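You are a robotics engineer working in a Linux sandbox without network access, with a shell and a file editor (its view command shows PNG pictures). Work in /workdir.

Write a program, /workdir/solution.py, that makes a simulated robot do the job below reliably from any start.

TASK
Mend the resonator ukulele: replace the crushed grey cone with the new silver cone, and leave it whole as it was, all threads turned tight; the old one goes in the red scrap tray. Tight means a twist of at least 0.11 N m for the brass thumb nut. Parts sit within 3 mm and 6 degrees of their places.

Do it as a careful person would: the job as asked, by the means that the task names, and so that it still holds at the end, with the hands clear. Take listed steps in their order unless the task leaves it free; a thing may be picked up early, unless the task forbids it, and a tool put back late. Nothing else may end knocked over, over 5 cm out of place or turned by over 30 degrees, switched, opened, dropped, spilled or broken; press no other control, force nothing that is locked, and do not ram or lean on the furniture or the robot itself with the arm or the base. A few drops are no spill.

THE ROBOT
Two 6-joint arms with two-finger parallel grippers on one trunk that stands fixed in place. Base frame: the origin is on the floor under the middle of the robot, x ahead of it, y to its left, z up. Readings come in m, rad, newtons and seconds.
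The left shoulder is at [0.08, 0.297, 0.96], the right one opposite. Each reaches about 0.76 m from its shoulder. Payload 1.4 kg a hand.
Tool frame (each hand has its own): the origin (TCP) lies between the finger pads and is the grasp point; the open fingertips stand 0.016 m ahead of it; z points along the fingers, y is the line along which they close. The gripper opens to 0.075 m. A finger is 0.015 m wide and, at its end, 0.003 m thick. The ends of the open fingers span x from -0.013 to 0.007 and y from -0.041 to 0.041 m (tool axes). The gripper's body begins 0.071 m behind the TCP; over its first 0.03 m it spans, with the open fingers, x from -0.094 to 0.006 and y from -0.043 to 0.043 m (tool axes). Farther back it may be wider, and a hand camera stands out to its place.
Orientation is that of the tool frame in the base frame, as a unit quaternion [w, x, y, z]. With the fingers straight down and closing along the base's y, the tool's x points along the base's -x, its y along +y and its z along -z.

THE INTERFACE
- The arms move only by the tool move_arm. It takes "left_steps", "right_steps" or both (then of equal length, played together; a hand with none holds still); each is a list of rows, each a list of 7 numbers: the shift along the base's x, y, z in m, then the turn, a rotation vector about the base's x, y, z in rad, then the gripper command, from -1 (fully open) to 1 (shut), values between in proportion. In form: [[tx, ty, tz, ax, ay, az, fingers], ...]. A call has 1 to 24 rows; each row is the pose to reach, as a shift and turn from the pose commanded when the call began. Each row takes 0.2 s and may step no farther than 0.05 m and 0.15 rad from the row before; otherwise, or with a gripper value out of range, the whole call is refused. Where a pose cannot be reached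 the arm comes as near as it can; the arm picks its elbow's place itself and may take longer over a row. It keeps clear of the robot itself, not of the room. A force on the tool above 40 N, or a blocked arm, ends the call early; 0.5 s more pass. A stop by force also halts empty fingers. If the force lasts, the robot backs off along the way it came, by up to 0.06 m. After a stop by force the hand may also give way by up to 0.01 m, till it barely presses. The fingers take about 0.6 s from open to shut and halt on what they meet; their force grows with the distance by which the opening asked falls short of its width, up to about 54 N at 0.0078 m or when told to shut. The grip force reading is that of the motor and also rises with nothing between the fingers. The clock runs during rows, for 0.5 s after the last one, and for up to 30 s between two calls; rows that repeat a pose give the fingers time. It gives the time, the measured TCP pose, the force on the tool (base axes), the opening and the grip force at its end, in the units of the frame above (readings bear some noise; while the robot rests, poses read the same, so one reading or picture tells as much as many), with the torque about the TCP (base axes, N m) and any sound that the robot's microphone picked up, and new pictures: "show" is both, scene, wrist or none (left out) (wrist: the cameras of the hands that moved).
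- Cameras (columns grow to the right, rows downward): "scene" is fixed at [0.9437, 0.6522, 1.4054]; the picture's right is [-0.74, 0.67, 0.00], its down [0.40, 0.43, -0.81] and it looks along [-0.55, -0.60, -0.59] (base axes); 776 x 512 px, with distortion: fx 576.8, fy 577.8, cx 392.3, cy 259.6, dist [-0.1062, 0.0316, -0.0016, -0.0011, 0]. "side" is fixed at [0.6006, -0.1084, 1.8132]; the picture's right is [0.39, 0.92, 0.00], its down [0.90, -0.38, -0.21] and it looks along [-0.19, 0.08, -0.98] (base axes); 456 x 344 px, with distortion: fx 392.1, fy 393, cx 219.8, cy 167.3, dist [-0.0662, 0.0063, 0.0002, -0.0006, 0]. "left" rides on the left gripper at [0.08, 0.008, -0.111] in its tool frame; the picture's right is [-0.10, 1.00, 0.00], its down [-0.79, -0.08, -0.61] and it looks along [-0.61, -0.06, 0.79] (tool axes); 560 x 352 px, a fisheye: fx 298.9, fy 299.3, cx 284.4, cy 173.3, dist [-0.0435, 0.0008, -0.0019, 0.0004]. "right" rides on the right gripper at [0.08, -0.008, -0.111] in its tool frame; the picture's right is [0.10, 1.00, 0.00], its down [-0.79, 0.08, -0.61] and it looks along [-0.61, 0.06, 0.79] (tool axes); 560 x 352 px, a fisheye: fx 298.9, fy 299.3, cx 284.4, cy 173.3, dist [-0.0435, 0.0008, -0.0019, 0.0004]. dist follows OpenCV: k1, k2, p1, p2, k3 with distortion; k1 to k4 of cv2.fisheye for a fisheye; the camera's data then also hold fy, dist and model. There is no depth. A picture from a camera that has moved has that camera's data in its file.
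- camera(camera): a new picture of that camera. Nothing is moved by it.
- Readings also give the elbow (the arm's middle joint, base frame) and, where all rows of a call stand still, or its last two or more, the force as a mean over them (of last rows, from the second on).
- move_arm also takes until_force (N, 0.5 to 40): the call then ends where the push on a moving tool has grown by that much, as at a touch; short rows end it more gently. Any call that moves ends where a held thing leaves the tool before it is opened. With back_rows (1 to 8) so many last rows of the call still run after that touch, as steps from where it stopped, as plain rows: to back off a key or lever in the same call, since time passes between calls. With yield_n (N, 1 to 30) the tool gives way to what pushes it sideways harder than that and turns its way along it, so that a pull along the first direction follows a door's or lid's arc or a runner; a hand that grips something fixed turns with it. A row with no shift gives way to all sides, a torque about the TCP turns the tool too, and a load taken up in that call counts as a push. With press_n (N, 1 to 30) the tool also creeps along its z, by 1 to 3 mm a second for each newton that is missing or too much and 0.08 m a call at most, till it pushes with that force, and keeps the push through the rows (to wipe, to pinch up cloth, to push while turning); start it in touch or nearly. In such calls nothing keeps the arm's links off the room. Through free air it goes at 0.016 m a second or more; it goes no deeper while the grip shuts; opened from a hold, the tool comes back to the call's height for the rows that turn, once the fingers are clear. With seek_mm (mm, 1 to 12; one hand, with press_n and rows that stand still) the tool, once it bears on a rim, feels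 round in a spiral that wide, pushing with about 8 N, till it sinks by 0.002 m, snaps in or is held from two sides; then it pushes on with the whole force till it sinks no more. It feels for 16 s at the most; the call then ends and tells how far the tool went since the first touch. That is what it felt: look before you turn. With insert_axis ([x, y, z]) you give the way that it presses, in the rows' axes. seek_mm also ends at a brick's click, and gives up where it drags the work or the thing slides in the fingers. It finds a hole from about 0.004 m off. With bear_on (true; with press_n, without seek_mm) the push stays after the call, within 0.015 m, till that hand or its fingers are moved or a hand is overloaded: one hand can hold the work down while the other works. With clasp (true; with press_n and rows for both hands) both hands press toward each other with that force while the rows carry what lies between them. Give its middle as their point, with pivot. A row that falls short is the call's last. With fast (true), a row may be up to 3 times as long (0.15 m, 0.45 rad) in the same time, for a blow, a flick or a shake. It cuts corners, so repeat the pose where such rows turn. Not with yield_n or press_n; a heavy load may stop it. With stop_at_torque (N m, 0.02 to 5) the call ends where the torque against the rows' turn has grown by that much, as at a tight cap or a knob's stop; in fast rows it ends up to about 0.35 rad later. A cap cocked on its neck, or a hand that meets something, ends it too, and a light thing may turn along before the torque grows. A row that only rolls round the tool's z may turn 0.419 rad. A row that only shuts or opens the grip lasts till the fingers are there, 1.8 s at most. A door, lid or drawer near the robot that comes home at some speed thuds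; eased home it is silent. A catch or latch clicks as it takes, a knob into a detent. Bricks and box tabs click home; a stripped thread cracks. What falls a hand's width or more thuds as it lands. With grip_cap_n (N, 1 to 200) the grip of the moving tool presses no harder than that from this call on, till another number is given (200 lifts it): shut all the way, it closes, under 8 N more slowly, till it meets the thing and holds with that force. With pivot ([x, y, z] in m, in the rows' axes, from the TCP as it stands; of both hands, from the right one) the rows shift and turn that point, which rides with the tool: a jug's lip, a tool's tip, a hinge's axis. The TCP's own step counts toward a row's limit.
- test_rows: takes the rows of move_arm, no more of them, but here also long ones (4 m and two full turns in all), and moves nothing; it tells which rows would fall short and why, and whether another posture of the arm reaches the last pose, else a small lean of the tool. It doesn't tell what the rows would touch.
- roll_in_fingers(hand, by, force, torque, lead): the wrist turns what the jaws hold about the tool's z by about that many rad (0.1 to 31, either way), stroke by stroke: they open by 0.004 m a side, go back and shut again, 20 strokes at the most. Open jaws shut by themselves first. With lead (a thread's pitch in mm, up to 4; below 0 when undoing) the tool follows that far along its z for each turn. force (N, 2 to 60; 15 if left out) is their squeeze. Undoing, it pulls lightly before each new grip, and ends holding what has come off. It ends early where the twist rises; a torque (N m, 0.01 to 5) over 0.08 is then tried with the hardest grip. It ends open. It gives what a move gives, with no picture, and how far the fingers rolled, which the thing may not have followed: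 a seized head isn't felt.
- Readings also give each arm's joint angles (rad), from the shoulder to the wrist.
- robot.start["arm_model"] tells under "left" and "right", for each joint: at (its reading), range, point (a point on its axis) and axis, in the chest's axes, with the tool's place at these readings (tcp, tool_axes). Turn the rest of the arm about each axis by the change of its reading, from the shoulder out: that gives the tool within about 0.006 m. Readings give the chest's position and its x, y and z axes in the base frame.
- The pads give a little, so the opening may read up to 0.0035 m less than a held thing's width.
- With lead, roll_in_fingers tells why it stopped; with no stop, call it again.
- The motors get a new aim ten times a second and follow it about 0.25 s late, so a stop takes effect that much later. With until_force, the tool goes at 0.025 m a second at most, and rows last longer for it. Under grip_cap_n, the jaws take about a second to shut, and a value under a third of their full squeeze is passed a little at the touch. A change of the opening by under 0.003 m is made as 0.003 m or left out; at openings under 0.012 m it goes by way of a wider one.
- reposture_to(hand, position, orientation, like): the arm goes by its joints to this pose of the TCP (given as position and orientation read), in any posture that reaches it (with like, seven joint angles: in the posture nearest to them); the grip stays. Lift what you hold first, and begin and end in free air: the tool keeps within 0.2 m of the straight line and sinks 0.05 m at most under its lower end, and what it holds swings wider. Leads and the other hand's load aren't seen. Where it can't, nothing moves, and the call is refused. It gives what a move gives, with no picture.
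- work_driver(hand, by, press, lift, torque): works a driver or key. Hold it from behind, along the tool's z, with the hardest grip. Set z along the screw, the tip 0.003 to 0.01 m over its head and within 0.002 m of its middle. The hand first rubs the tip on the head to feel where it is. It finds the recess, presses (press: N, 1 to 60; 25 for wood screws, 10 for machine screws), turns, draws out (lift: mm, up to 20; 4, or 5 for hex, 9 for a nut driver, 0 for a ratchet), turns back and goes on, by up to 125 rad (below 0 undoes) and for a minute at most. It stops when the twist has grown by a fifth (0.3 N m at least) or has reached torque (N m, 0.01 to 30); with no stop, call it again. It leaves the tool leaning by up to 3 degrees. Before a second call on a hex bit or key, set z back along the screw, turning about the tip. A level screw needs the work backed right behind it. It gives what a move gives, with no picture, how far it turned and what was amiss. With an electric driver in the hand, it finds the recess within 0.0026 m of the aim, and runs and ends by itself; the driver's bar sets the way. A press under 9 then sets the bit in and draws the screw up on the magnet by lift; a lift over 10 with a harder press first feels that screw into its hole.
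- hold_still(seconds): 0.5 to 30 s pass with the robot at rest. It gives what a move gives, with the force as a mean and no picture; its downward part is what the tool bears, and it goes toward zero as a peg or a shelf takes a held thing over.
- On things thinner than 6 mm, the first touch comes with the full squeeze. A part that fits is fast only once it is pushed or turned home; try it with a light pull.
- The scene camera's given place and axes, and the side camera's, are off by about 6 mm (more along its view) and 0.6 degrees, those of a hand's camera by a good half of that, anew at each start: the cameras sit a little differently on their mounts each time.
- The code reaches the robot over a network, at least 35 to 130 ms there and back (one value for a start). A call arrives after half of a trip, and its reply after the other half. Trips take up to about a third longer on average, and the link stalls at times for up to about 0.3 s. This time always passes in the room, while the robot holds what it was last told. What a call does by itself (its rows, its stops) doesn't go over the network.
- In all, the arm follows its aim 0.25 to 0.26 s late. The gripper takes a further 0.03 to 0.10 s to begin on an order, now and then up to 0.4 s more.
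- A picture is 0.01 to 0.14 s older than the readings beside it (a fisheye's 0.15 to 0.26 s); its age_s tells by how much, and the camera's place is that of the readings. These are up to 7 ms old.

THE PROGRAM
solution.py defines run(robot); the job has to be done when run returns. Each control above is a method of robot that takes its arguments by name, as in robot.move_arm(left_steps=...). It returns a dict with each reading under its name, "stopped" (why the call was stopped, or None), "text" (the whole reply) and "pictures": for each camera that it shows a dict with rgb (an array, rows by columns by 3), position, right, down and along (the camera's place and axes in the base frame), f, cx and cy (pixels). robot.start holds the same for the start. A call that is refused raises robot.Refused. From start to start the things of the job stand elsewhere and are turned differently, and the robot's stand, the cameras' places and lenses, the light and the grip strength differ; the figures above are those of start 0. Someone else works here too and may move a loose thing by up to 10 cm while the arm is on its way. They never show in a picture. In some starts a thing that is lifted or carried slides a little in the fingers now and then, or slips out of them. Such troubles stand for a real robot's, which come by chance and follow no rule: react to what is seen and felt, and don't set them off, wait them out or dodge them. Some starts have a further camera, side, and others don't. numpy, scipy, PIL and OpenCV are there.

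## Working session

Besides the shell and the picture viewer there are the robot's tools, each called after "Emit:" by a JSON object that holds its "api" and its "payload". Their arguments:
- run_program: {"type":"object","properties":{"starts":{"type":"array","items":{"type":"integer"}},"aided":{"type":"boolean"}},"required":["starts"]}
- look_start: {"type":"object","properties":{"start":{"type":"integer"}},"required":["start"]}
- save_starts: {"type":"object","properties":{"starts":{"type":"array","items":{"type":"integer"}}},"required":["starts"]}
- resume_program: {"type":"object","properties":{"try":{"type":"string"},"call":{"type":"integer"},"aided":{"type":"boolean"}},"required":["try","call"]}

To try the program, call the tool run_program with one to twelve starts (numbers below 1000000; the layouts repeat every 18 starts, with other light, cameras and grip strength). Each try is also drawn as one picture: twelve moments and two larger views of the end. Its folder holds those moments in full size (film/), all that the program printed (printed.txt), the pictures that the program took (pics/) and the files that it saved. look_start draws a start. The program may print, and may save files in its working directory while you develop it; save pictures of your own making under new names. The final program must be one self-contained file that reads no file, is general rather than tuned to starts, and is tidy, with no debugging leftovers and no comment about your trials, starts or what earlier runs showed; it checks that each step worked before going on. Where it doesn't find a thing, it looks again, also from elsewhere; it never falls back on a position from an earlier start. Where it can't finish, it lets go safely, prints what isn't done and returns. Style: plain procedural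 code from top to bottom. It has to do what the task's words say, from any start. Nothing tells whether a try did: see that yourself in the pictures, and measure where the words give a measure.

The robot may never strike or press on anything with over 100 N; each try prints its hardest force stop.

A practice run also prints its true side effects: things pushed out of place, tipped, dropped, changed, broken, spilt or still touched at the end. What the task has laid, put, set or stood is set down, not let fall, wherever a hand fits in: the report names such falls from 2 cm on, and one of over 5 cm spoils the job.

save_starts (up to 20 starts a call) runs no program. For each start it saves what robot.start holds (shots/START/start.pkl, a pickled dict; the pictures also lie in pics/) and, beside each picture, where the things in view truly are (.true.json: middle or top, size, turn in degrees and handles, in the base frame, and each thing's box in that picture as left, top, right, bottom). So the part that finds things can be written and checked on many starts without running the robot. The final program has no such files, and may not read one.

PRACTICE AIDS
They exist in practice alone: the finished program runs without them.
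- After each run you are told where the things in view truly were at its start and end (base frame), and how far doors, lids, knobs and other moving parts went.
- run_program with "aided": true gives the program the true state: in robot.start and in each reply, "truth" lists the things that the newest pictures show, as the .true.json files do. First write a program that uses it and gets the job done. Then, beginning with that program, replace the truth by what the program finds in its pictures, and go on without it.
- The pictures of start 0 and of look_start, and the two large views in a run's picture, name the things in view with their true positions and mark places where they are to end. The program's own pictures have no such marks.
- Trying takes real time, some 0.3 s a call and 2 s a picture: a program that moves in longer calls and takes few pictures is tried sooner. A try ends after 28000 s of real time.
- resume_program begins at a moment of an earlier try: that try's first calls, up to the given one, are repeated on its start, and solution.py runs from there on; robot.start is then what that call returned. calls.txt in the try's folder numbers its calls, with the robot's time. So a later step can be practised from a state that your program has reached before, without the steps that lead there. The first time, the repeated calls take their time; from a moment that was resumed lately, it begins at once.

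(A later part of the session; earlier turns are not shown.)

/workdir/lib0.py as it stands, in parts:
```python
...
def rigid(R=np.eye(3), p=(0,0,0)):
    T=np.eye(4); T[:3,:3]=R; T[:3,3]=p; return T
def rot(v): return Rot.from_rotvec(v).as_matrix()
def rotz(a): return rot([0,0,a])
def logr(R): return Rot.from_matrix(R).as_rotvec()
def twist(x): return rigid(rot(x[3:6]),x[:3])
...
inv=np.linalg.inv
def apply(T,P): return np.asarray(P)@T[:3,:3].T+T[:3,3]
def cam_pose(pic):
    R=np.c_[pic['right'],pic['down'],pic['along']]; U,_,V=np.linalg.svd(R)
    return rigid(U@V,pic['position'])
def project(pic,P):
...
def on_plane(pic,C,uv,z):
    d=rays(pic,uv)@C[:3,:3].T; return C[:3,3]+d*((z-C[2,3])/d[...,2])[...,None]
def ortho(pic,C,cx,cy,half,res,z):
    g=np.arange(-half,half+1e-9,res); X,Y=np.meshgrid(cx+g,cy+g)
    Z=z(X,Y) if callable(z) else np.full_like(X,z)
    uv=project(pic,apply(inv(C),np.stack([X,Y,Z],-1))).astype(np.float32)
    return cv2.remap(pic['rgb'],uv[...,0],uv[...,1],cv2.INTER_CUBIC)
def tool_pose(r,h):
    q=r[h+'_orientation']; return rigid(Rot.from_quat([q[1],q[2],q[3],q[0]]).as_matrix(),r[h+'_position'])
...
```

View /workdir/v/a.png

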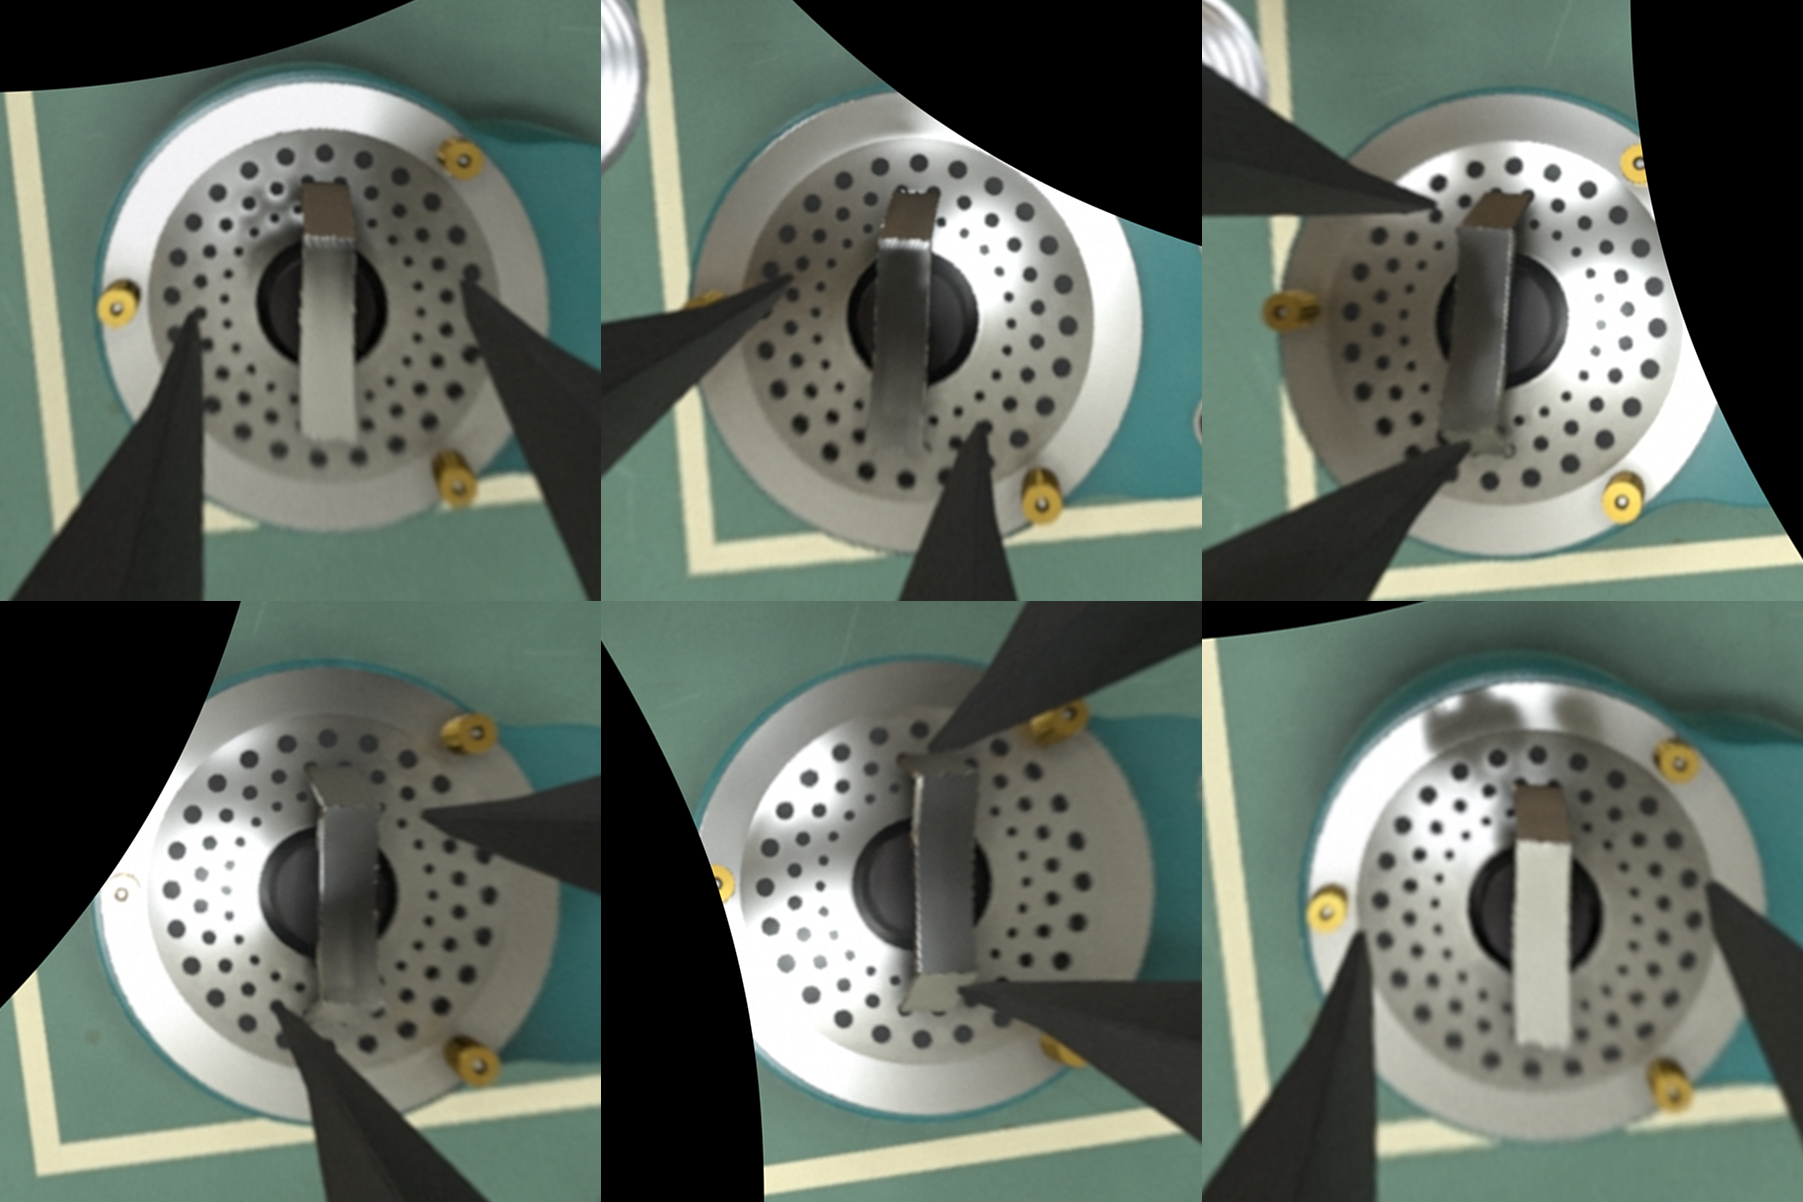

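```bash
cd /workdir; cat > dev.py <<'E'
from lib0 import *
def down(yaw): return rotz(yaw)@np.diag([-1.,1,-1])
class Arm:
    def __init__(s,robot,h,log):
        s.robot,s.h,s.log=robot,h,log; s.r=robot.start; s.cmd=tool_pose(s.r,h); s.g=-1
    def go(s,T,g=None,step=0.03,n=None,extra=0,quiet=False,**kw):
        if g is not None: s.g=g
        d=T[:3,3]-s.cmd[:3,3]; w=logr(T[:3,:3]@s.cmd[:3,:3].T)
        n=n or int(max(1,np.ceil(np.linalg.norm(d)/step),np.ceil(np.linalg.norm(w)/0.14)))
        rows=[[*(d*k/n),*(w*k/n),s.g] for k in list(range(1,n+1))+[n]*extra]
        s.r=getattr(s.robot,'move_arm')(**{s.h+'_steps':[[float(x) for x in a] for a in rows]},**kw)
        s.cmd=T.copy(); s.log.append(s.r); s.r['cmd']=T.copy()
        if not quiet: s.say()
        return s.r
    def say(s,tag=''):
        M=tool_pose(s.r,s.h); T=s.cmd
        print(tag,len(s.log)-1,'t',s.r['clock'],'at',M[:3,3].round(4),'err',((M[:3,3]-T[:3,3])*1e3).round(1),np.degrees(logr(M[:3,:3]@T[:3,:3].T)).round(1),'F',s.r[s.h+'_ft_force'],'M',s.r[s.h+'_moment'],'gap',s.r[s.h+'_finger_gap'],s.r[s.h+'_finger_force'],s.r['stopped'] or '')
E
cat > solution.py <<'E'
import sys; sys.path.insert(0,'/workdir')
from dev import *
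def run(robot):
    log=[robot.start]; A=Arm(robot,'left',log)
    T={t['name']:t for t in robot.start['truth']}
    c=np.array(T['silver cover plate']['centre'])
    rng=np.random.default_rng(0)
    az=np.arctan2(c[1]-0.3,c[0]-0.06)
    def over(yaw,z,back=0.03,tilt=(0,0),off=(0,0)):
        R=rot([*tilt,0])@down(az+yaw); return rigid(R,np.r_[c[:2]+R[:2,0]*back+off,z])
    A.go(over(0,0.93,0.06),show='wrist')
    for yaw in (-1.5,-1,-0.5,0,0.5,1,1.5,1,0.5,0,-0.5,-1,-1.5): A.go(over(yaw,0.87),show='wrist')
    H=over(0,0.86)
    for d in ([1,0,0],[-1,0,0],[0,1,0],[0,-1,0],[0,0,1]):
        G=H.copy(); G[:3,3]+=0.02*np.array(d); A.go(G); A.go(H,show='wrist')
    for k in range(16):
        A.go(over(rng.uniform(-1.2,1.2),rng.uniform(0.87,0.95),0.04,rng.uniform(-0.25,0.25,2),rng.uniform(-0.06,0.04,2)),show='wrist')
    pickle.dump(log,open('log.pkl','wb'))
E
```

```text
(no output)
```

Emit:
{"api": "run_program", "payload": {"starts": [3,10], "aided": true}}

```text
start 3: the program ran to its end; ended at 61 s after 40 calls; force stops 0; side effects: none; picture: runs/003_start3/film.png
truly, at the start (base frame, m): teal resonator ukulele body middle [0.456, 0.108, 0.774], turned -81.0 degrees; new silver cone middle [0.311, 0.375, 0.758], turned -96.0 degrees; round wooden bridge middle [0.45, 0.145, 0.813], turned -81.0 degrees; silver cover plate middle [0.45, 0.145, 0.813], turned -81.0 degrees; brass thumb nut middle [0.437, 0.229, 0.805], turned -81.0 degrees; brass thumb nut middle [0.523, 0.101, 0.805], turned -81.0 degrees; brass thumb nut middle [0.394, 0.082, 0.805], turned -81.0 degrees; crushed grey cone middle [0.45, 0.145, 0.792], turned -81.0 degrees; scrap top [0.32, -0.267, 0.744], turned -82.0 degrees; red scrap tray middle [0.32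, -0.267, 0.754], turned -82.0 degrees; brass baseplate middle [0.5, -0.202, 0.747], turned -90.0 degrees; polishing cloth middle [0.544, 0.43, 0.76], its own corners [[0.553, 0.39, 0.741], [0.618, 0.45, 0.741], [0.565, 0.371, 0.765], [0.422, 0.464, 0.741]], 22% lying open; wound coil middle [0.585, -0.192, 0.746], turned -90.0 degrees
truly, at the end (base frame, m): teal resonator ukulele body middle [0.456, 0.108, 0.774], turned -81.0 degrees; new silver cone middle [0.311, 0.375, 0.758], turned -96.0 degrees; round wooden bridge middle [0.45, 0.145, 0.813], turned -81.0 degrees; silver cover plate middle [0.45, 0.145, 0.813], turned -81.0 degrees; brass thumb nut middle [0.437, 0.229, 0.805], turned -81.0 degrees; brass thumb nut middle [0.523, 0.101, 0.805], turned -81.0 degrees; brass thumb nut middle [0.394, 0.082, 0.805], turned -81.0 degrees; crushed grey cone middle [0.45, 0.145, 0.792], turned -81.0 degrees; scrap top [0.32, -0.267, 0.744], turned -82.0 degrees; polishing cloth middle [0.544, 0.43, 0.76], its own corners [[0.553, 0.39, 0.741], [0.618, 0.45, 0.741], [0.565, 0.371, 0.765], [0.422, 0.464, 0.741]], 22% lying open; red scrap tray middle [0.32, -0.267, 0.754], turned -82.0 degrees; brass baseplate middle [0.5, -0.202, 0.747], turned -90.0 degrees; wax tin middle [0.74, 0.393, 0.76], turned -90.0 degrees; wound coil middle [0.585, -0.192, 0.746], turned -90.0 degrees; ukulele neck leaflet middle [0.877, 0.098, 0.873], turned -90.0 degrees; white spray cap middle [0.74, 0.478, 0.759], turned -90.0 degrees
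0.8608] err [ 0.8 -0.8  0.8] [0.2 0.2 0.2] F [1.3, -1.4, 0.0] M [0.03, 0.06, 0.01] gap 0.075 0.0 
 23 t 29.9 at [0.4231 0.1555 0.8793] err [ 1.  -0.6 -0.7] [ 0.1 -0.   0.1] F [-0.1, -0.4, -0.2] M [-0.04, -0.06, -0.01] gap 0.075 0.1 
 24 t 30.7 at [0.4215 0.1568 0.8626] err [-0.6  0.7  2.6] [ 0.1 -0.2  0.2] F [0.1, 0.0, 0.3] M [0.01, 0.04, 0.06] gap 0.075 0.0 
 25 t 32.1 at [0.4309 0.1773 0.8916] err [-1.7  0.2  0. ] [ 0.7  0.2 -0.4] F [1.5, -0.9, 0.6] M [0.03, 0.03, 0.01] gap 0.075 0.0 
 26 t 33.5 at [0.4401 0.1081 0.9187] err [ 7.3 18.  -9.7] [-4.7 -8.   0.9] F [-2.6, 1.3, -0.3] M [-0.01, -0.06, -0.02] gap 0.075 0.0 
 27 t 35.3 at [0.4384 0.1451 0.8613] err [ -3.1  24.  -11.4] [ 0.3 -7.1 -0.3] F [2.0, -1.2, -0.6] M [-0.03, 0.05, 0.02] gap 0.075 0.1 
 28 t 37.9 at [0.4324 0.1998 0.8932] err [  0.3  21.2 -10.6] [-7.4 -2.4  0.1] F [-0.4, -0.2, -0.2] M [-0.02, -0.01, 0.01] gap 0.075 0.2 
 29 t 40.1 at [0.4208 0.1739 0.8913] err [ 0.8 21.1 -9.4] [-4.2 -6.9 -0.4] F [-3.0, 1.3, -0.9] M [-0.03, -0.01, 0.01] gap 0.075 0.0 
 30 t 41.6 at [0.4021 0.1367 0.8896] err [ -0.8  23.2 -11.5] [-1.8 -7.   1.9] F [-0.5, 0.0, -0.4] M [0.05, -0.02, 0.01] gap 0.075 0.1 
 31 t 43.2 at [0.411  0.1524 0.9293] err [  0.5  19.3 -11.9] [-5.8 -5.3 -0.3] F [0.1, 1.8, -0.4] M [-0.04, 0.0, -0.03] gap 0.075 0.1 
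 32 t 44.6 at [0.3731 0.1746 0.888 ] err [-0.8 21.  -9. ] [-3.7 -6.1  1.2] F [1.4, -1.0, 0.1] M [0.02, -0.02, 0.04] gap 0.075 0.0 
 33 t 47.3 at [0.4689 0.1508 0.927 ] err [-0.7 21.  -9.6] [-7.7  1.5  0.1] F [0.8, -0.9, 0.9] M [-0.03, -0.01, 0.01] gap 0.075 0.1 
 34 t 49.0 at [0.3834 0.1408 0.8718] err [ -1.3  22.7 -10.2] [-6.6 -2.9  1.4] F [1.3, -1.0, 0.2] M [0.04, -0.02, 0.0] gap 0.075 0.1 
 35 t 49.9 at [0.385  0.1949 0.8743] err [ -2.   20.2 -11.6] [-5.9 -3.5  1.8] F [1.1, -0.1, -0.2] M [0.0, 0.01, 0.03] gap 0.075 0.2 
 36 t 51.5 at [0.4352 0.2339 0.9341] err [ -0.1  20.7 -11.3] [-7.9 -0.2 -0.6] F [1.8, -0.2, 0.0] M [0.04, -0.01, 0.0] gap 0.075 0.0 
 37 t 53.1 at [0.4188 0.2258 0.9371] err [ 1.4 21.4 -9.3] [-6.1 -4.8 -0. ] F [-1.2, 1.3, -0.1] M [-0.02, -0.02, -0.01] gap 0.075 0.0 
 38 t 55.6 at [0.4118 0.1588 0.8986] err [-0.5 20.7 -8.2] [ 2.  -7.4 -0.4] F [-2.1, 0.1, 0.1] M [-0.01, -0.01, -0.03] gap 0.075 0.0 
 39 t 58.3 at [0.3694 0.201  0.9186] err [  0.3  21.6 -10.2] [-5.8 -4.7  1.8] F [-1.3, 0.9, -0.5] M [0.01, -0.01, 0.0] gap 0.075 0.1 
 40 t 60.7 at [0.4572 0.1802 0.9359] err [ -0.1  22.2 -11.5] [ 2.2 -7.1  1.6] F [-2.3, -0.4, -0.2] M [-0.02, 0.01, -0.02] gap 0.075 0.1

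start 10: the program ran to its end; ended at 60 s after 40 calls; force stops 0; side effects: none; picture: runs/003_start10/film.png
truly, at the start (base frame, m): teal resonator ukulele body middle [0.366, 0.102, 0.774], turned -74.0 degrees; new silver cone middle [0.325, 0.389, 0.758], turned -98.0 degrees; round wooden bridge middle [0.356, 0.138, 0.813], turned -74.0 degrees; silver cover plate middle [0.356, 0.138, 0.813], turned -74.0 degrees; brass thumb nut middle [0.332, 0.22, 0.805], turned -74.0 degrees; brass thumb nut middle [0.434, 0.104, 0.805], turned -74.0 degrees; brass thumb nut middle [0.309, 0.067, 0.805], turned -74.0 degrees; crushed grey cone middle [0.356, 0.138, 0.792], turned -74.0 degrees; scrap top [0.345, -0.202, 0.744], turned -89.0 degrees; red scrap tray middle [0.345, -0.202, 0.754], turned -89.0 degrees; polishing cloth middle [0.544, 0.43, 0.76], its own corners [[0.553, 0.39, 0.741], [0.618, 0.45, 0.741], [0.565, 0.371, 0.765], [0.422, 0.464, 0.741]], 22% lying open; brass baseplate middle [0.5, -0.202, 0.747], turned -90.0 degrees; wound coil middle [0.585, -0.192, 0.746], turned -90.0 degrees
truly, at the end (base frame, m): teal resonator ukulele body middle [0.366, 0.102, 0.774], turned -74.0 degrees; new silver cone middle [0.325, 0.389, 0.758], turned -98.0 degrees; round wooden bridge middle [0.356, 0.138, 0.813], turned -74.0 degrees; silver cover plate middle [0.356, 0.138, 0.813], turned -74.0 degrees; brass thumb nut middle [0.332, 0.22, 0.805], turned -74.0 degrees; brass thumb nut middle [0.434, 0.104, 0.805], turned -74.0 degrees; brass thumb nut middle [0.309, 0.067, 0.805], turned -74.0 degrees; crushed grey cone middle [0.356, 0.138, 0.792], turned -74.0 degrees; scrap top [0.345, -0.202, 0.744], turned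 -89.0 degrees; red scrap tray middle [0.345, -0.202, 0.754], turned -89.0 degrees; brass baseplate middle [0.5, -0.202, 0.747], turned -90.0 degrees; polishing cloth middle [0.544, 0.43, 0.76], its own corners [[0.553, 0.39, 0.741], [0.618, 0.45, 0.741], [0.565, 0.371, 0.765], [0.422, 0.464, 0.741]], 22% lying open; wound coil middle [0.585, -0.192, 0.746], turned -90.0 degrees
15 0.86  ] err [-0.7 -0.9  0. ] [0.1 0.2 0.3] F [1.3, 0.6, 0.4] M [0.01, 0.0, 0.03] gap 0.075 0.1 
 23 t 30.1 at [0.3287 0.1522 0.879 ] err [-1.  -0.2 -1. ] [0.  0.1 0.3] F [-0.1, -0.8, -0.1] M [-0.01, -0.05, 0.0] gap 0.075 0.0 
 24 t 30.9 at [0.3283 0.1521 0.8612] err [-1.4 -0.3  1.2] [0.  0.  0.3] F [-0.8, 1.5, 1.3] M [0.03, -0.01, 0.0] gap 0.075 0.0 
 25 t 32.3 at [0.3391 0.1758 0.8915] err [-0.1  0.9 -0.1] [ 0.2  0.1 -0.4] F [0.8, -0.1, 0.9] M [0.01, 0.04, 0.04] gap 0.075 0.0 
 26 t 33.7 at [0.3402 0.0875 0.9294] err [ 0.5 -0.4  1. ] [-0.1 -0.2 -0.1] F [-1.0, 1.1, -0.6] M [-0.05, 0.0, -0.02] gap 0.075 0.1 
 27 t 35.5 at [0.3447 0.1181 0.8724] err [-0.8 -0.5 -0.3] [-0.2  0.5 -0.1] F [1.5, -0.4, -0.8] M [0.0, 0.07, 0.01] gap 0.075 0.1 
 28 t 38.0 at [0.3429 0.1734 0.9038] err [ 0.9 -1.2 -0. ] [ 0.3 -0.2  0.5] F [0.2, 0.2, -0.2] M [0.02, -0.03, 0.0] gap 0.075 0.1 
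 29 t 40.3 at [0.3274 0.1495 0.9011] err [ 0.5 -1.   0.4] [-0.3 -0.4 -0.4] F [-1.9, 1.5, -0.7] M [-0.03, -0.03, 0.02] gap 0.075 0.0 
 30 t 41.7 at [0.3087 0.1119 0.9012] err [-0.1  0.6  0.1] [ 0.2  0.3 -0.6] F [1.6, -0.9, 0.1] M [-0.01, 0.01, 0.01] gap 0.075 0.1 
 31 t 43.0 at [0.3134 0.119  0.921 ] err [ -5.3 -11.4 -20.2] [-12.    5.2  15.5] F [-1.4, 0.8, -0.2] M [-0.03, 0.03, 0.05] gap 0.075 0.0 
 32 t 44.4 at [0.2756 0.1421 0.8754] err [ -5.3  -9.2 -21.6] [-9.3  6.2 16.1] F [2.4, -1.2, -0.5] M [0.0, 0.03, 0.04] gap 0.075 0.2 
 33 t 46.6 at [0.3522 0.1181 0.9061] err [-28.2  -5.3 -30.5] [-4.4 14.6 32.9] F [-0.6, 0.2, -0.9] M [-0.03, -0.06, 0.0] gap 0.075 0.0 
 34 t 48.3 at [0.2659 0.1118 0.852 ] err [-28.3  -2.6 -30. ] [-5.9 16.7 31.1] F [0.2, -1.1, -0.2] M [0.02, 0.0, -0.06] gap 0.075 0.1 
 35 t 49.3 at [0.2664 0.1678 0.8545] err [-29.6  -3.6 -31.4] [-11.3  19.6  27.8] F [0.8, -1.0, -0.8] M [0.04, -0.03, 0.0] gap 0.075 0.1 
 36 t 50.9 at [0.3175 0.2038 0.9139] err [-28.3  -4.3 -31.5] [-11.1  20.2  28.1] F [0.4, 0.0, 0.0] M [-0.01, 0.03, -0.02] gap 0.075 0.1 
 37 t 52.6 at [0.297  0.1982 0.9155] err [-29.1  -3.3 -30.9] [-15.2  12.7  29.8] F [1.2, 0.1, 0.0] M [0.0, -0.01, -0.04] gap 0.075 0.0 
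 38 t 55.0 at [0.2864 0.1307 0.8764] err [-29.   -4.3 -30.4] [-16.7 -12.9  28.5] F [0.3, -0.9, -0.3] M [-0.01, -0.01, -0.04] gap 0.075 0.0 
 39 t 57.5 at [0.2502 0.1721 0.8984] err [-27.8  -4.3 -30.4] [-6.7  9.6 34. ] F [-2.9, 0.1, 0.3] M [0.0, 0.01, 0.0] gap 0.075 0.1 
 40 t 59.9 at [0.3324 0.151  0.9158] err [-28.1  -4.  -31.6] [-11.1  -0.3  33.8] F [1.0, 0.5, -0.1] M [0.01, 0.01, -0.01] gap 0.075 0.1
```

```bash
ls /workdir/runs
```

```text
002_start3
003_start10
003_start3
```

```bash
cd /workdir; cat > t2.py <<'E'
from lib0 import *
from scipy.ndimage import map_coordinates, gaussian_filter
def dots(par):
    P=[];N=[];S=[]
    for k,(r,z,ph,s) in enumerate(par):
        a=np.radians(np.arange(24)*15+ph); P.append(np.c_[r*np.cos(a),r*np.sin(a),np.full(24,z)]); S+= [s]*24
    return np.vstack(P),np.array(S)
PAR=[(0.0615,0.003,0,0.0035),(0.0505,0.0055,7.5,0.0028),(0.040,0.008,0,0.002)]
def coarse(pic,C):
    res=0.0008; im=ortho(pic,C,0,0,0.11,res,0.005).astype(np.float32).mean(2)
    g=np.log(im+20); d=cv2.GaussianBlur(g,(0,0),5)-cv2.GaussianBlur(g,(0,0),2); d=np.clip(d,-0.05,0.15)
    P,S=dots(PAR); best=(-9,)
    for sc in (0.94,0.97,1,1.03,1.06):
      for a in np.radians(np.arange(-6,6.1,2)):
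        K=np.zeros((181,181),np.float32); q=(P@rotz(a).T)[:,:2]*sc/res+90
        for x,y in np.round(q).astype(int): K[y,x]=1
        m=cv2.matchTemplate(d,K,cv2.TM_CCORR); _,v,_,l=cv2.minMaxLoc(m)
        if v>best[0]: best=(v,sc,a,(np.array(l)+90)*res-0.11)
    v,sc,a,o=best
    return on_plane(pic,C,project(pic,apply(inv(C),P@rotz(a).T*[sc,sc,0]+[*o,0.005])),0.005),P,v
def measure(pic,C,P,S):
    g=pic['rgb'].astype(np.float32).mean(2); t=np.linspace(-1,1,15); X,Y=np.meshgrid(t,t); R=np.hypot(X,Y)
    Q=P[:,None,None,:]+np.stack([X,Y,0*X],-1)*(S+0.002)[:,None,None,None]
    Q[...,2]-=0.22*(np.hypot(Q[...,0],Q[...,1])-np.hypot(P[:,0],P[:,1])[:,None,None])
    uv=project(pic,apply(inv(C),Q)); I=map_coordinates(g,[uv[...,1],uv[...,0]],order=1,cval=0)
    out=[];ok=[]; ring=(R>0.85)&(R<1.1); A=np.c_[np.ones(ring.sum()),X[ring],Y[ring]]
    for i in range(len(P)):
        c=np.linalg.lstsq(A,I[i][ring],rcond=None)[0]; bg=c[0]+c[1]*X+c[2]*Y; lo=np.percentile(I[i][R<0.5],15)
        w=np.clip(((bg-I[i])/np.maximum(bg-lo,5)-0.25)/0.6,0,1)*(R<1)
        e=(I[i][ring]-A@c).std()/max(c[0]-lo,1)
        ok.append(c[0]-lo>20 and e<0.17 and I[i][ring].min()>lo+0.3*(c[0]-lo) and w.sum()>5); out.append((uv[i]*w[...,None]).sum((0,1))/(w.sum()+1e-9))
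    return np.array(out),np.array(ok)
def pnp(pic,C,P,uv):
    f=lambda x:(project(pic,apply(inv(twist(x)@C),P))-uv).ravel()
    s=least_squares(f,np.zeros(6),loss='soft_l1',f_scale=0.3,x_scale=[1e-3]*3+[1e-2]*3); return twist(s.x)@C,f(s.x)
def solve(pic,C,PAR=PAR):
    W,P,v=coarse(pic,C); uv=project(pic,apply(inv(C),W)); P,S=dots(PAR)
    C,_=pnp(pic,C,P,uv)
    for it in range(5):
        uv,ok=measure(pic,C,P,S)
        if ok.sum()<12: return None
        C,e=pnp(pic,C,P[ok],uv[ok])
    return C,uv,ok,np.sqrt((e**2).mean())
if __name__=='__main__':
    D=[]
    for run,B in (('003_start3',rigid(rotz(np.radians(-81)),[0.45,0.145,0.8])),('003_start10',rigid(rotz(np.radians(-74)),[0.356,0.138,0.8]))):
        L=pickle.load(open(f'runs/{run}/log.pkl','rb'))
        print([r['text'].split('\n')[0] for r in L if not r['text'].startswith('clock')], L[26]['text'][-400:])
        for k,r in enumerate(L[1:],1):
            if 'left' not in r['pictures']: continue
            pic=r['pictures']['left']; C0=inv(B)@cam_pose(pic); s=solve(pic,C0)
            if s is None: print(k,'fail'); continue
            C,uv,ok,e=s; M=tool_pose(r,'left'); X=inv(M)@cam_pose(pic); Tt=B@C@inv(X)
            print(k,ok.sum(),round(e,2),((Tt[:3,3]-M[:3,3])*1e3).round(1),np.degrees(logr(Tt[:3,:3]@M[:3,:3].T)).round(2))
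            D.append((run,k,C,uv,ok,e))
    pickle.dump(D,open('dots.pkl','wb'))
E
python3 t2.py
```

```text
[]  1.0, -0.001]
right_ft_force: [-0.1, 0.5, 0.1]
right_moment: [0.02, 0.02, 0.0]
right_finger_gap: 0.075
right_finger_force: 0.0
right_joint angles: [0.787, 0.335, 0.0, 1.447, 1.358, 1.574, 0.782]
right_elbow: [0.135, -0.2239, 1.209]
left joints allow a turn about the tool's z of: [2.443, -1.745]
chest position: [-0.0001, -0.0001, 0.96]
chest axes: [[1.0, 0.0, 0.0], [0.0, 1.0, 0.0], [0.0, 0.0, 1.0]]
1 63 0.24 [-1.1  9.7  2. ] [ 1.11  1.08 -0.15]
2 55 0.37 [5.  2.2 1.3] [0.18 1.08 0.7 ]
3 57 0.31 [5.8 5.  1.2] [ 0.43  0.83 -1.6 ]
4 55 0.38 [4.2 7.1 0.8] [ 0.63  0.9  -2.98]
5 54 0.32 [2.2 7.5 2.1] [ 1.02  0.8  -3.47]
6 53 0.29 [-1.9  6.9  1.4] [ 1.44  1.11 -2.83]
7 54 0.31 [-5.2  4.7  0.9] [ 1.68  1.71 -2.91]
8 56 0.3 [-6.1  1.7 -0.3] [ 1.79  1.92 -2.77]
9 53 0.31 [-3.5  5.1  0.9] [1.73 1.57 0.25]
10 53 0.29 [-1.4  7.7  1.4] [ 1.48  1.25 -0.03]
11 55 0.39 [0.7 8.5 1.4] [ 1.18  1.08 -0.12]
12 52 0.37 [3.6 8.3 0.4] [0.65 0.9  0.32]
13 55 0.32 [4.7 7.3 0.5] [ 0.48  0.97 -0.03]
14 53 0.32 [ 5.1  4.8 -0.6] [0.36 1.19 0.5 ]
16 53 0.36 [4.  8.4 2. ] [ 1.16  1.09 -1.17]
18 53 0.37 [-3.3  7.2  1.6] [ 1.03  0.81 -1.56]
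20 52 0.38 [ 0.8 12.   1.5] [ 1.    0.92 -1.11]
22 51 0.43 [0.  3.9 0.9] [ 1.11  1.06 -1.55]
24 54 0.32 [0.9 7.4 5.7] [ 1.02  1.05 -1.38]
25 65 0.32 [-4.4  5.7 -5.1] [ 2.11  1.73 -2.05]
26 60 0.25 [-1.6  9.  -2.3] [ 1.39  0.91 -1.4 ]
27 60 0.37 [-6.1  4.8  0.3] [ 1.81  2.57 -2.29]
28 57 0.26 [ 0.   4.8 -5.6] [1.38 0.84 0.66]
29 51 0.27 [1.4 6.1 2.6] [ 0.32  0.47 -1.96]
30 49 0.27 [-2.4  7.7 -1.6] [ 1.69  0.97 -1.57]
31 64 0.24 [-0.4  7.2 -3.5] [ 0.47  1.68 -0.12]
32 59 0.28 [3.2 5.8 2.7] [ 2.13  0.17 -2.24]
33 65 0.29 [ 3.6  8.8 -1.9] [ 0.5   1.19 -0.82]
34 55 0.32 [ 5.2  9.2 -0.3] [ 1.29  0.7  -1.93]
35 42 0.24 [ 2.4  2.  -2.6] [ 1.6   0.98 -1.93]
36 57 0.21 [ 0.2  1.  -8.3] [-0.07  1.69 -0.24]
37 56 0.22 [ 0.3  5.4 -2.9] [ 0.52  0.63 -2.46]
38 61 0.3 [-5.1  2.7 -0.1] [ 1.75  1.74 -1.27]
39 60 0.24 [ 6.1  5.4 -0.2] [ 0.64  0.32 -0.04]
40 62 0.24 [-7.2  2.  -1. ] [ 1.01  1.32 -3.41]
[]  1.0, 0.003]
right_ft_force: [-1.2, 0.4, 0.3]
right_moment: [-0.01, -0.04, 0.0]
right_finger_gap: 0.075
right_finger_force: 0.0
right_joint angles: [0.81, 0.379, 0.0, 1.386, 1.374, 1.566, 0.805]
right_elbow: [0.141, -0.2151, 1.2051]
left joints allow a turn about the tool's z of: [0.0, -1.745]
chest position: [0.0002, -0.0001, 0.9601]
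chest axes: [[1.0, 0.0, 0.0], [0.0, 1.0, 0.0], [0.0, 0.0, 1.0]]
1 63 0.25 [13.1  1.1 -9.8] [ 1.51  0.71 -1.29]
2 53 0.45 [-1.3 -7.4 -8.5] [ 1.16  0.77 -1.12]
3 53 0.34 [ 5.1 -6.8 -7.8] [ 1.26  0.61 -3.05]
4 54 0.33 [ 8.7 -4.2 -8.2] [ 1.26  0.46 -2.66]
5 55 0.4 [11.5  0.1 -8.2] [ 1.51  0.63 -1.89]
6 52 0.31 [11.6  5.2 -8.5] [ 1.81  0.83 -2.5 ]
7 55 0.31 [ 8.7  9.9 -9.1] [ 2.05  1.18 -2.49]
8 56 0.37 [ 4.4 12.2 -9.8] [ 2.09  1.19 -2.65]
9 55 0.32 [ 9.8 10.6 -8.9] [ 1.97  0.86 -0.68]
10 54 0.31 [12.3  6.3 -8.4] [ 1.7   0.54 -0.93]
11 54 0.4 [12.5  1.8 -8.2] [ 1.57  0.68 -0.82]
12 54 0.39 [ 9.6 -3.3 -8.2] [ 1.28  0.69 -0.98]
13 52 0.34 [ 4.7 -5.4 -8.5] [ 1.37  0.54 -0.22]
14 55 0.45 [ 0.2 -5.6 -8.9] [ 1.14  0.73 -0.77]
16 49 0.39 [13.7  1.8 -8.7] [ 1.52  0.73 -1.58]
18 48 0.37 [10.2 -0.3 -8.2] [ 1.38  0.5  -1.93]
20 48 0.38 [12.9  4.2 -7.2] [ 1.44  0.5  -1.52]
22 49 0.4 [11.  -2.2 -8.8] [ 1.47  0.68 -1.9 ]
24 52 0.37 [11.8  0.5 -5.4] [ 1.46  0.59 -1.81]
25 60 0.3 [10.9  1.  -9.2] [ 2.25  1.03 -1.82]
26 60 0.31 [ 12.9   6.9 -14.5] [ 0.84 -0.91 -1.63]
27 58 0.33 [ 9.7 10.1 -6.6] [ 2.31  1.47 -2.54]
28 62 0.27 [ 9.1 -5.9 -8.7] [ 1.55  0.47 -0.71]
29 51 0.28 [12.7  4.4 -9.8] [ 0.64  0.59 -1.92]
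30 52 0.28 [ 12.5   5.2 -11.7] [ 2.4   0.37 -2.22]
31 56 0.25 [ 12.8   4.1 -11.2] [ 1.44  0.37 -1.47]
32 47 0.3 [ 13.2   3.1 -10.3] [ 1.6   0.04 -1.92]
33 57 0.29 [  9.6  -1.8 -10.8] [ 1.19  0.28 -1.17]
34 fail
35 37 0.28 [14.  -2.3 -9.5] [ 1.25  0.4  -1.77]
36 60 0.27 [ 10.7  -5.8 -10.7] [ 0.67  0.88 -0.98]
37 59 0.25 [ 12.4  -0.9 -11. ] [ 0.93  0.53 -2.17]
38 57 0.3 [  6.4  12.9 -11.6] [ 2.16  1.26 -2.12]
39 52 0.26 [ 14.9   2.  -12.5] [ 0.93  0.04 -0.78]
40 61 0.26 [  2.5   6.  -15.3] [ 1.27  0.85 -2.41]
```

```bash
cd /workdir; cat > solution.py <<'E'
import sys; sys.path.insert(0,'/workdir')
from dev import *
def run(robot):
    log=[robot.start]; A=Arm(robot,'left',log)
    T={t['name']:t for t in robot.start['truth']}
    c=np.array(T['silver cover plate']['centre'])
    rng=np.random.default_rng(0)
    az=np.arctan2(c[1]-0.3,c[0]-0.06)
    def over(yaw,z,back=0.03,tilt=(0,0),off=(0,0)):
        R=rot([*tilt,0])@down(az+yaw); return rigid(R,np.r_[c[:2]+R[:2,0]*back+off,z])
    def look(T): A.go(T,extra=3,show='wrist',quiet=True)
    look(over(0,0.93,0.06))
    for yaw in (-1.5,-1,-0.5,0,0.5,1,1.5,1,0.5,0,-0.5,-1,-1.5): look(over(yaw,0.87))
    H=over(0,0.86)
    for d in ([1,0,0],[-1,0,0],[0,1,0],[0,-1,0],[0,0,1]):
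        G=H.copy(); G[:3,3]+=0.02*np.array(d); A.go(G,quiet=True); look(H)
    r=robot.camera(camera='left'); print(r.keys(), r['text'])
    for k in range(14):
        look(over(rng.uniform(-1.2,1.2),rng.uniform(0.86,0.92),0.04,rng.uniform(-0.08,0.08,2),rng.uniform(-0.05,0.04,2)))
    pickle.dump(log,open('log.pkl','wb'))
    print(robot.test_rows(left_steps=[[0,0,0.2,0,0,0,-1]])['text'])
E
sed -i 's/003_start/004_start/g; /text/d' t2.py
```

```text
(no output)
```

Emit:
{"api": "run_program", "payload": {"starts": [3,10], "aided": true}}

```text
start 3: the program ran to its end; ended at 73 s after 40 calls; force stops 0; side effects: none; picture: runs/004_start3/film.png
truly, at the start (base frame, m): teal resonator ukulele body middle [0.456, 0.108, 0.774], turned -81.0 degrees; new silver cone middle [0.311, 0.375, 0.758], turned -96.0 degrees; round wooden bridge middle [0.45, 0.145, 0.813], turned -81.0 degrees; silver cover plate middle [0.45, 0.145, 0.813], turned -81.0 degrees; brass thumb nut middle [0.437, 0.229, 0.805], turned -81.0 degrees; brass thumb nut middle [0.523, 0.101, 0.805], turned -81.0 degrees; brass thumb nut middle [0.394, 0.082, 0.805], turned -81.0 degrees; crushed grey cone middle [0.45, 0.145, 0.792], turned -81.0 degrees; scrap top [0.32, -0.267, 0.744], turned -82.0 degrees; red scrap tray middle [0.32, -0.267, 0.754], turned -82.0 degrees; brass baseplate middle [0.5, -0.202, 0.747], turned -90.0 degrees; polishing cloth middle [0.544, 0.43, 0.76], its own corners [[0.553, 0.39, 0.741], [0.618, 0.45, 0.741], [0.565, 0.371, 0.765], [0.422, 0.464, 0.741]], 22% lying open; wound coil middle [0.585, -0.192, 0.746], turned -90.0 degrees
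truly, at the end (base frame, m): teal resonator ukulele body middle [0.456, 0.108, 0.774], turned -81.0 degrees; new silver cone middle [0.311, 0.375, 0.758], turned -96.0 degrees; round wooden bridge middle [0.45, 0.145, 0.813], turned -81.0 degrees; silver cover plate middle [0.45, 0.145, 0.813], turned -81.0 degrees; brass thumb nut middle [0.437, 0.229, 0.805], turned -81.0 degrees; brass thumb nut middle [0.523, 0.101, 0.805], turned -81.0 degrees; brass thumb nut middle [0.394, 0.082, 0.805], turned -81.0 degrees; crushed grey cone middle [0.45, 0.145, 0.792], turned -81.0 degrees; scrap top [0.32, -0.267, 0.744], turned -82.0 degrees; red scrap tray middle [0.32, -0.267, 0.754], turned -82.0 degrees; polishing cloth middle [0.544, 0.43, 0.76], its own corners [[0.553, 0.39, 0.741], [0.618, 0.45, 0.741], [0.565, 0.371, 0.765], [0.422, 0.464, 0.741]], 22% lying open; brass baseplate middle [0.5, -0.202, 0.747], turned -90.0 degrees; wound coil middle [0.585, -0.192, 0.746], turned -90.0 degrees; wax tin middle [0.74, 0.393, 0.76], turned -90.0 degrees; wound coil middle [0.643, -0.192, 0.746], turned -90.0 degrees
dict_keys(['stopped', 'text', 'taken', 'truth', 'pictures']) taken
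left hand would fall short: row 1 (row 1: joint 4 at its end (1 is at the shoulder); short by 0.1 m and 0.0 rad; no clear posture reaches the last pose from here; it does with the tool turned by [-0.401, -0.332, -0.017] rad about the base axes)

start 10: the program ran to its end; ended at 71 s after 40 calls; force stops 0; side effects: none; picture: runs/004_start10/film.png
truly, at the start (base frame, m): teal resonator ukulele body middle [0.366, 0.102, 0.774], turned -74.0 degrees; new silver cone middle [0.325, 0.389, 0.758], turned -98.0 degrees; round wooden bridge middle [0.356, 0.138, 0.813], turned -74.0 degrees; silver cover plate middle [0.356, 0.138, 0.813], turned -74.0 degrees; brass thumb nut middle [0.332, 0.22, 0.805], turned -74.0 degrees; brass thumb nut middle [0.434, 0.104, 0.805], turned -74.0 degrees; brass thumb nut middle [0.309, 0.067, 0.805], turned -74.0 degrees; crushed grey cone middle [0.356, 0.138, 0.792], turned -74.0 degrees; scrap top [0.345, -0.202, 0.744], turned -89.0 degrees; red scrap tray middle [0.345, -0.202, 0.754], turned -89.0 degrees; polishing cloth middle [0.544, 0.43, 0.76], its own corners [[0.553, 0.39, 0.741], [0.618, 0.45, 0.741], [0.565, 0.371, 0.765], [0.422, 0.464, 0.741]], 22% lying open; brass baseplate middle [0.5, -0.202, 0.747], turned -90.0 degrees; wound coil middle [0.585, -0.192, 0.746], turned -90.0 degrees
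truly, at the end (base frame, m): teal resonator ukulele body middle [0.366, 0.102, 0.774], turned -74.0 degrees; new silver cone middle [0.325, 0.389, 0.758], turned -98.0 degrees; round wooden bridge middle [0.356, 0.138, 0.813], turned -74.0 degrees; silver cover plate middle [0.356, 0.138, 0.813], turned -74.0 degrees; brass thumb nut middle [0.332, 0.22, 0.805], turned -74.0 degrees; brass thumb nut middle [0.434, 0.104, 0.805], turned -74.0 degrees; brass thumb nut middle [0.309, 0.067, 0.805], turned -74.0 degrees; crushed grey cone middle [0.356, 0.138, 0.792], turned -74.0 degrees; scrap top [0.345, -0.202, 0.744], turned -89.0 degrees; red scrap tray middle [0.345, -0.202, 0.754], turned -89.0 degrees; brass baseplate middle [0.5, -0.202, 0.747], turned -90.0 degrees; polishing cloth middle [0.544, 0.43, 0.76], its own corners [[0.553, 0.39, 0.741], [0.618, 0.45, 0.741], [0.565, 0.371, 0.765], [0.422, 0.464, 0.741]], 22% lying open; wound coil middle [0.585, -0.192, 0.746], turned -90.0 degrees
dict_keys(['stopped', 'text', 'taken', 'truth', 'pictures']) taken
left hand would fall short: row 1 (row 1: joint 4 at its end (1 is at the shoulder); short by 0.031 m and 0.0 rad; no clear posture reaches the last pose from here; it does with the tool turned by [-0.122, -0.227, 0.0] rad about the base axes)
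```

```bash
cd /workdir; python3 t2.py
```

```text
1 62 0.25 [ 1.6  8.3 -0.6] [ 1.07  1.04 -1.17]
2 55 0.36 [5.8 2.6 0.1] [ 0.21  1.23 -1.32]
3 57 0.32 [5.3 4.9 0.9] [ 0.41  0.82 -1.45]
4 53 0.37 [3.1 7.  0.8] [ 0.63  0.85 -1.51]
5 56 0.34 [0.7 7.3 1. ] [ 1.07  0.97 -1.48]
6 52 0.28 [-2.3  6.4  1.3] [ 1.45  1.3  -1.46]
7 53 0.31 [-4.8  4.3  0.6] [ 1.71  1.68 -1.42]
8 53 0.31 [-5.8  1.2 -0.4] [ 1.78  1.98 -1.39]
9 53 0.3 [-4.   5.4  0.9] [ 1.62  1.56 -1.11]
10 54 0.28 [-1.9  7.9  1.4] [ 1.43  1.25 -1.12]
11 55 0.3 [1.1 9.  1.2] [ 1.07  1.03 -1.16]
12 52 0.4 [3.7 8.8 0.4] [ 0.68  1.03 -1.15]
13 55 0.31 [5.7 6.9 0.4] [ 0.49  0.99 -1.11]
14 54 0.38 [ 6.3  4.3 -0.5] [ 0.21  1.25 -1.1 ]
16 53 0.39 [0.9 9.3 1.3] [ 1.08  1.05 -1.2 ]
18 56 0.37 [0.5 7.8 1.8] [ 1.04  0.85 -1.42]
20 54 0.37 [1.1 8.2 1.8] [ 1.1   0.91 -1.32]
22 54 0.35 [0.4 7.9 1.5] [ 1.14  1.07 -1.31]
24 54 0.35 [0.3 7.8 2.1] [ 1.04  0.98 -1.38]
25 59 0.34 [-3.   6.6 -0.1] [ 1.33  1.27 -1.22]
26 60 0.25 [-0.3  8.9  0. ] [ 1.33  0.65 -1.39]
27 56 0.37 [-5.2  5.2  0.3] [ 1.73  1.49 -1.35]
28 56 0.32 [ 2.   7.  -0.6] [ 0.79  1.02 -1.31]
29 53 0.28 [0.7 7.4 1.8] [ 0.94  0.91 -1.19]
30 53 0.34 [-0.7  9.1 -0.5] [ 1.51  0.91 -1.38]
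31 58 0.25 [ 1.7  9.5 -0.2] [ 1.29  0.96 -1.14]
32 54 0.29 [1.1 7.2 1.5] [ 1.3   1.17 -1.47]
33 65 0.32 [ 5.   8.6 -0.1] [ 0.66  0.86 -1.11]
34 56 0.33 [ 5.7 11.3  0.5] [ 1.05  0.66 -1.22]
35 50 0.29 [2.9 8.3 0.6] [ 1.01  0.86 -1.23]
36 59 0.3 [ 3.2  3.9 -1.5] [ 0.37  1.18 -1.45]
37 56 0.24 [ 1.   4.5 -0.5] [ 0.72  1.   -1.46]
38 55 0.28 [-4.3  3.7  0.1] [ 1.66  1.78 -1.24]
1 61 0.27 [ 12.6  -0.1 -10.5] [ 1.54  0.73 -1.74]
2 54 0.43 [-0.6 -7.5 -8.8] [ 1.18  0.76 -1.77]
3 54 0.35 [ 4.8 -7.1 -8.5] [ 1.22  0.66 -1.88]
4 54 0.34 [ 8.9 -4.3 -8.4] [ 1.34  0.64 -1.9 ]
5 55 0.37 [11.5  0.2 -8.7] [ 1.55  0.58 -1.9 ]
6 54 0.31 [11.2  5.2 -8.8] [ 1.76  0.76 -1.9 ]
7 54 0.31 [ 8.5  9.6 -9. ] [ 1.98  1.01 -1.84]
8 55 0.37 [ 4.  12.4 -9.8] [ 2.13  1.29 -1.8 ]
9 55 0.32 [ 9.3 10.6 -8.9] [ 1.97  0.93 -1.5 ]
10 55 0.3 [12.2  6.5 -8.4] [ 1.78  0.77 -1.5 ]
11 55 0.42 [12.3  1.7 -8.2] [ 1.51  0.68 -1.55]
12 55 0.41 [ 9.8 -2.9 -8.4] [ 1.33  0.67 -1.54]
13 52 0.34 [ 5.5 -5.6 -8.5] [ 1.32  0.68 -1.53]
14 53 0.37 [ 0.  -6.3 -9.3] [ 1.13  0.82 -1.53]
16 50 0.39 [12.2  1.8 -8.3] [ 1.53  0.7  -1.56]
18 52 0.37 [12.   0.1 -8.1] [ 1.38  0.48 -1.82]
20 52 0.38 [12.2  0.8 -8.2] [ 1.47  0.45 -1.72]
22 48 0.38 [11.8  1.1 -8.3] [ 1.46  0.71 -1.73]
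24 51 0.38 [11.8  0.5 -7.9] [ 1.42  0.62 -1.8 ]
25 55 0.36 [11.1  2.3 -8.5] [ 1.66  0.83 -1.63]
26 58 0.29 [ 12.2   5.6 -11.1] [ 1.48  0.04 -1.8 ]
27 55 0.38 [ 8.7  8.6 -8.1] [ 2.05  1.04 -1.85]
28 59 0.34 [ 8.8 -5.2 -8.6] [ 1.4   0.75 -1.79]
29 52 0.29 [12.5  3.1 -8.9] [ 1.29  0.47 -1.68]
30 51 0.29 [ 12.4   6.5 -10.2] [ 1.91  0.51 -1.6 ]
31 60 0.26 [ 12.8   2.1 -10.3] [ 1.66  0.52 -1.47]
32 56 0.28 [13.1  2.6 -8.4] [ 1.67  0.72 -1.87]
33 63 0.31 [10.  -2.1 -9.5] [ 1.35  0.37 -1.46]
34 27 0.3 [15.   3.4 -9.9] [ 1.55  0.02 -1.93]
35 42 0.28 [14.1  2.1 -8.6] [ 1.52  0.64 -1.63]
36 52 0.26 [11.5 -5.6 -8.4] [ 1.22  0.79 -1.82]
37 44 0.27 [12.4 -0.3 -9.5] [ 1.3   0.75 -1.82]
38 53 0.32 [ 5.9 12.8 -9.2] [ 1.88  1.2  -1.57]
```

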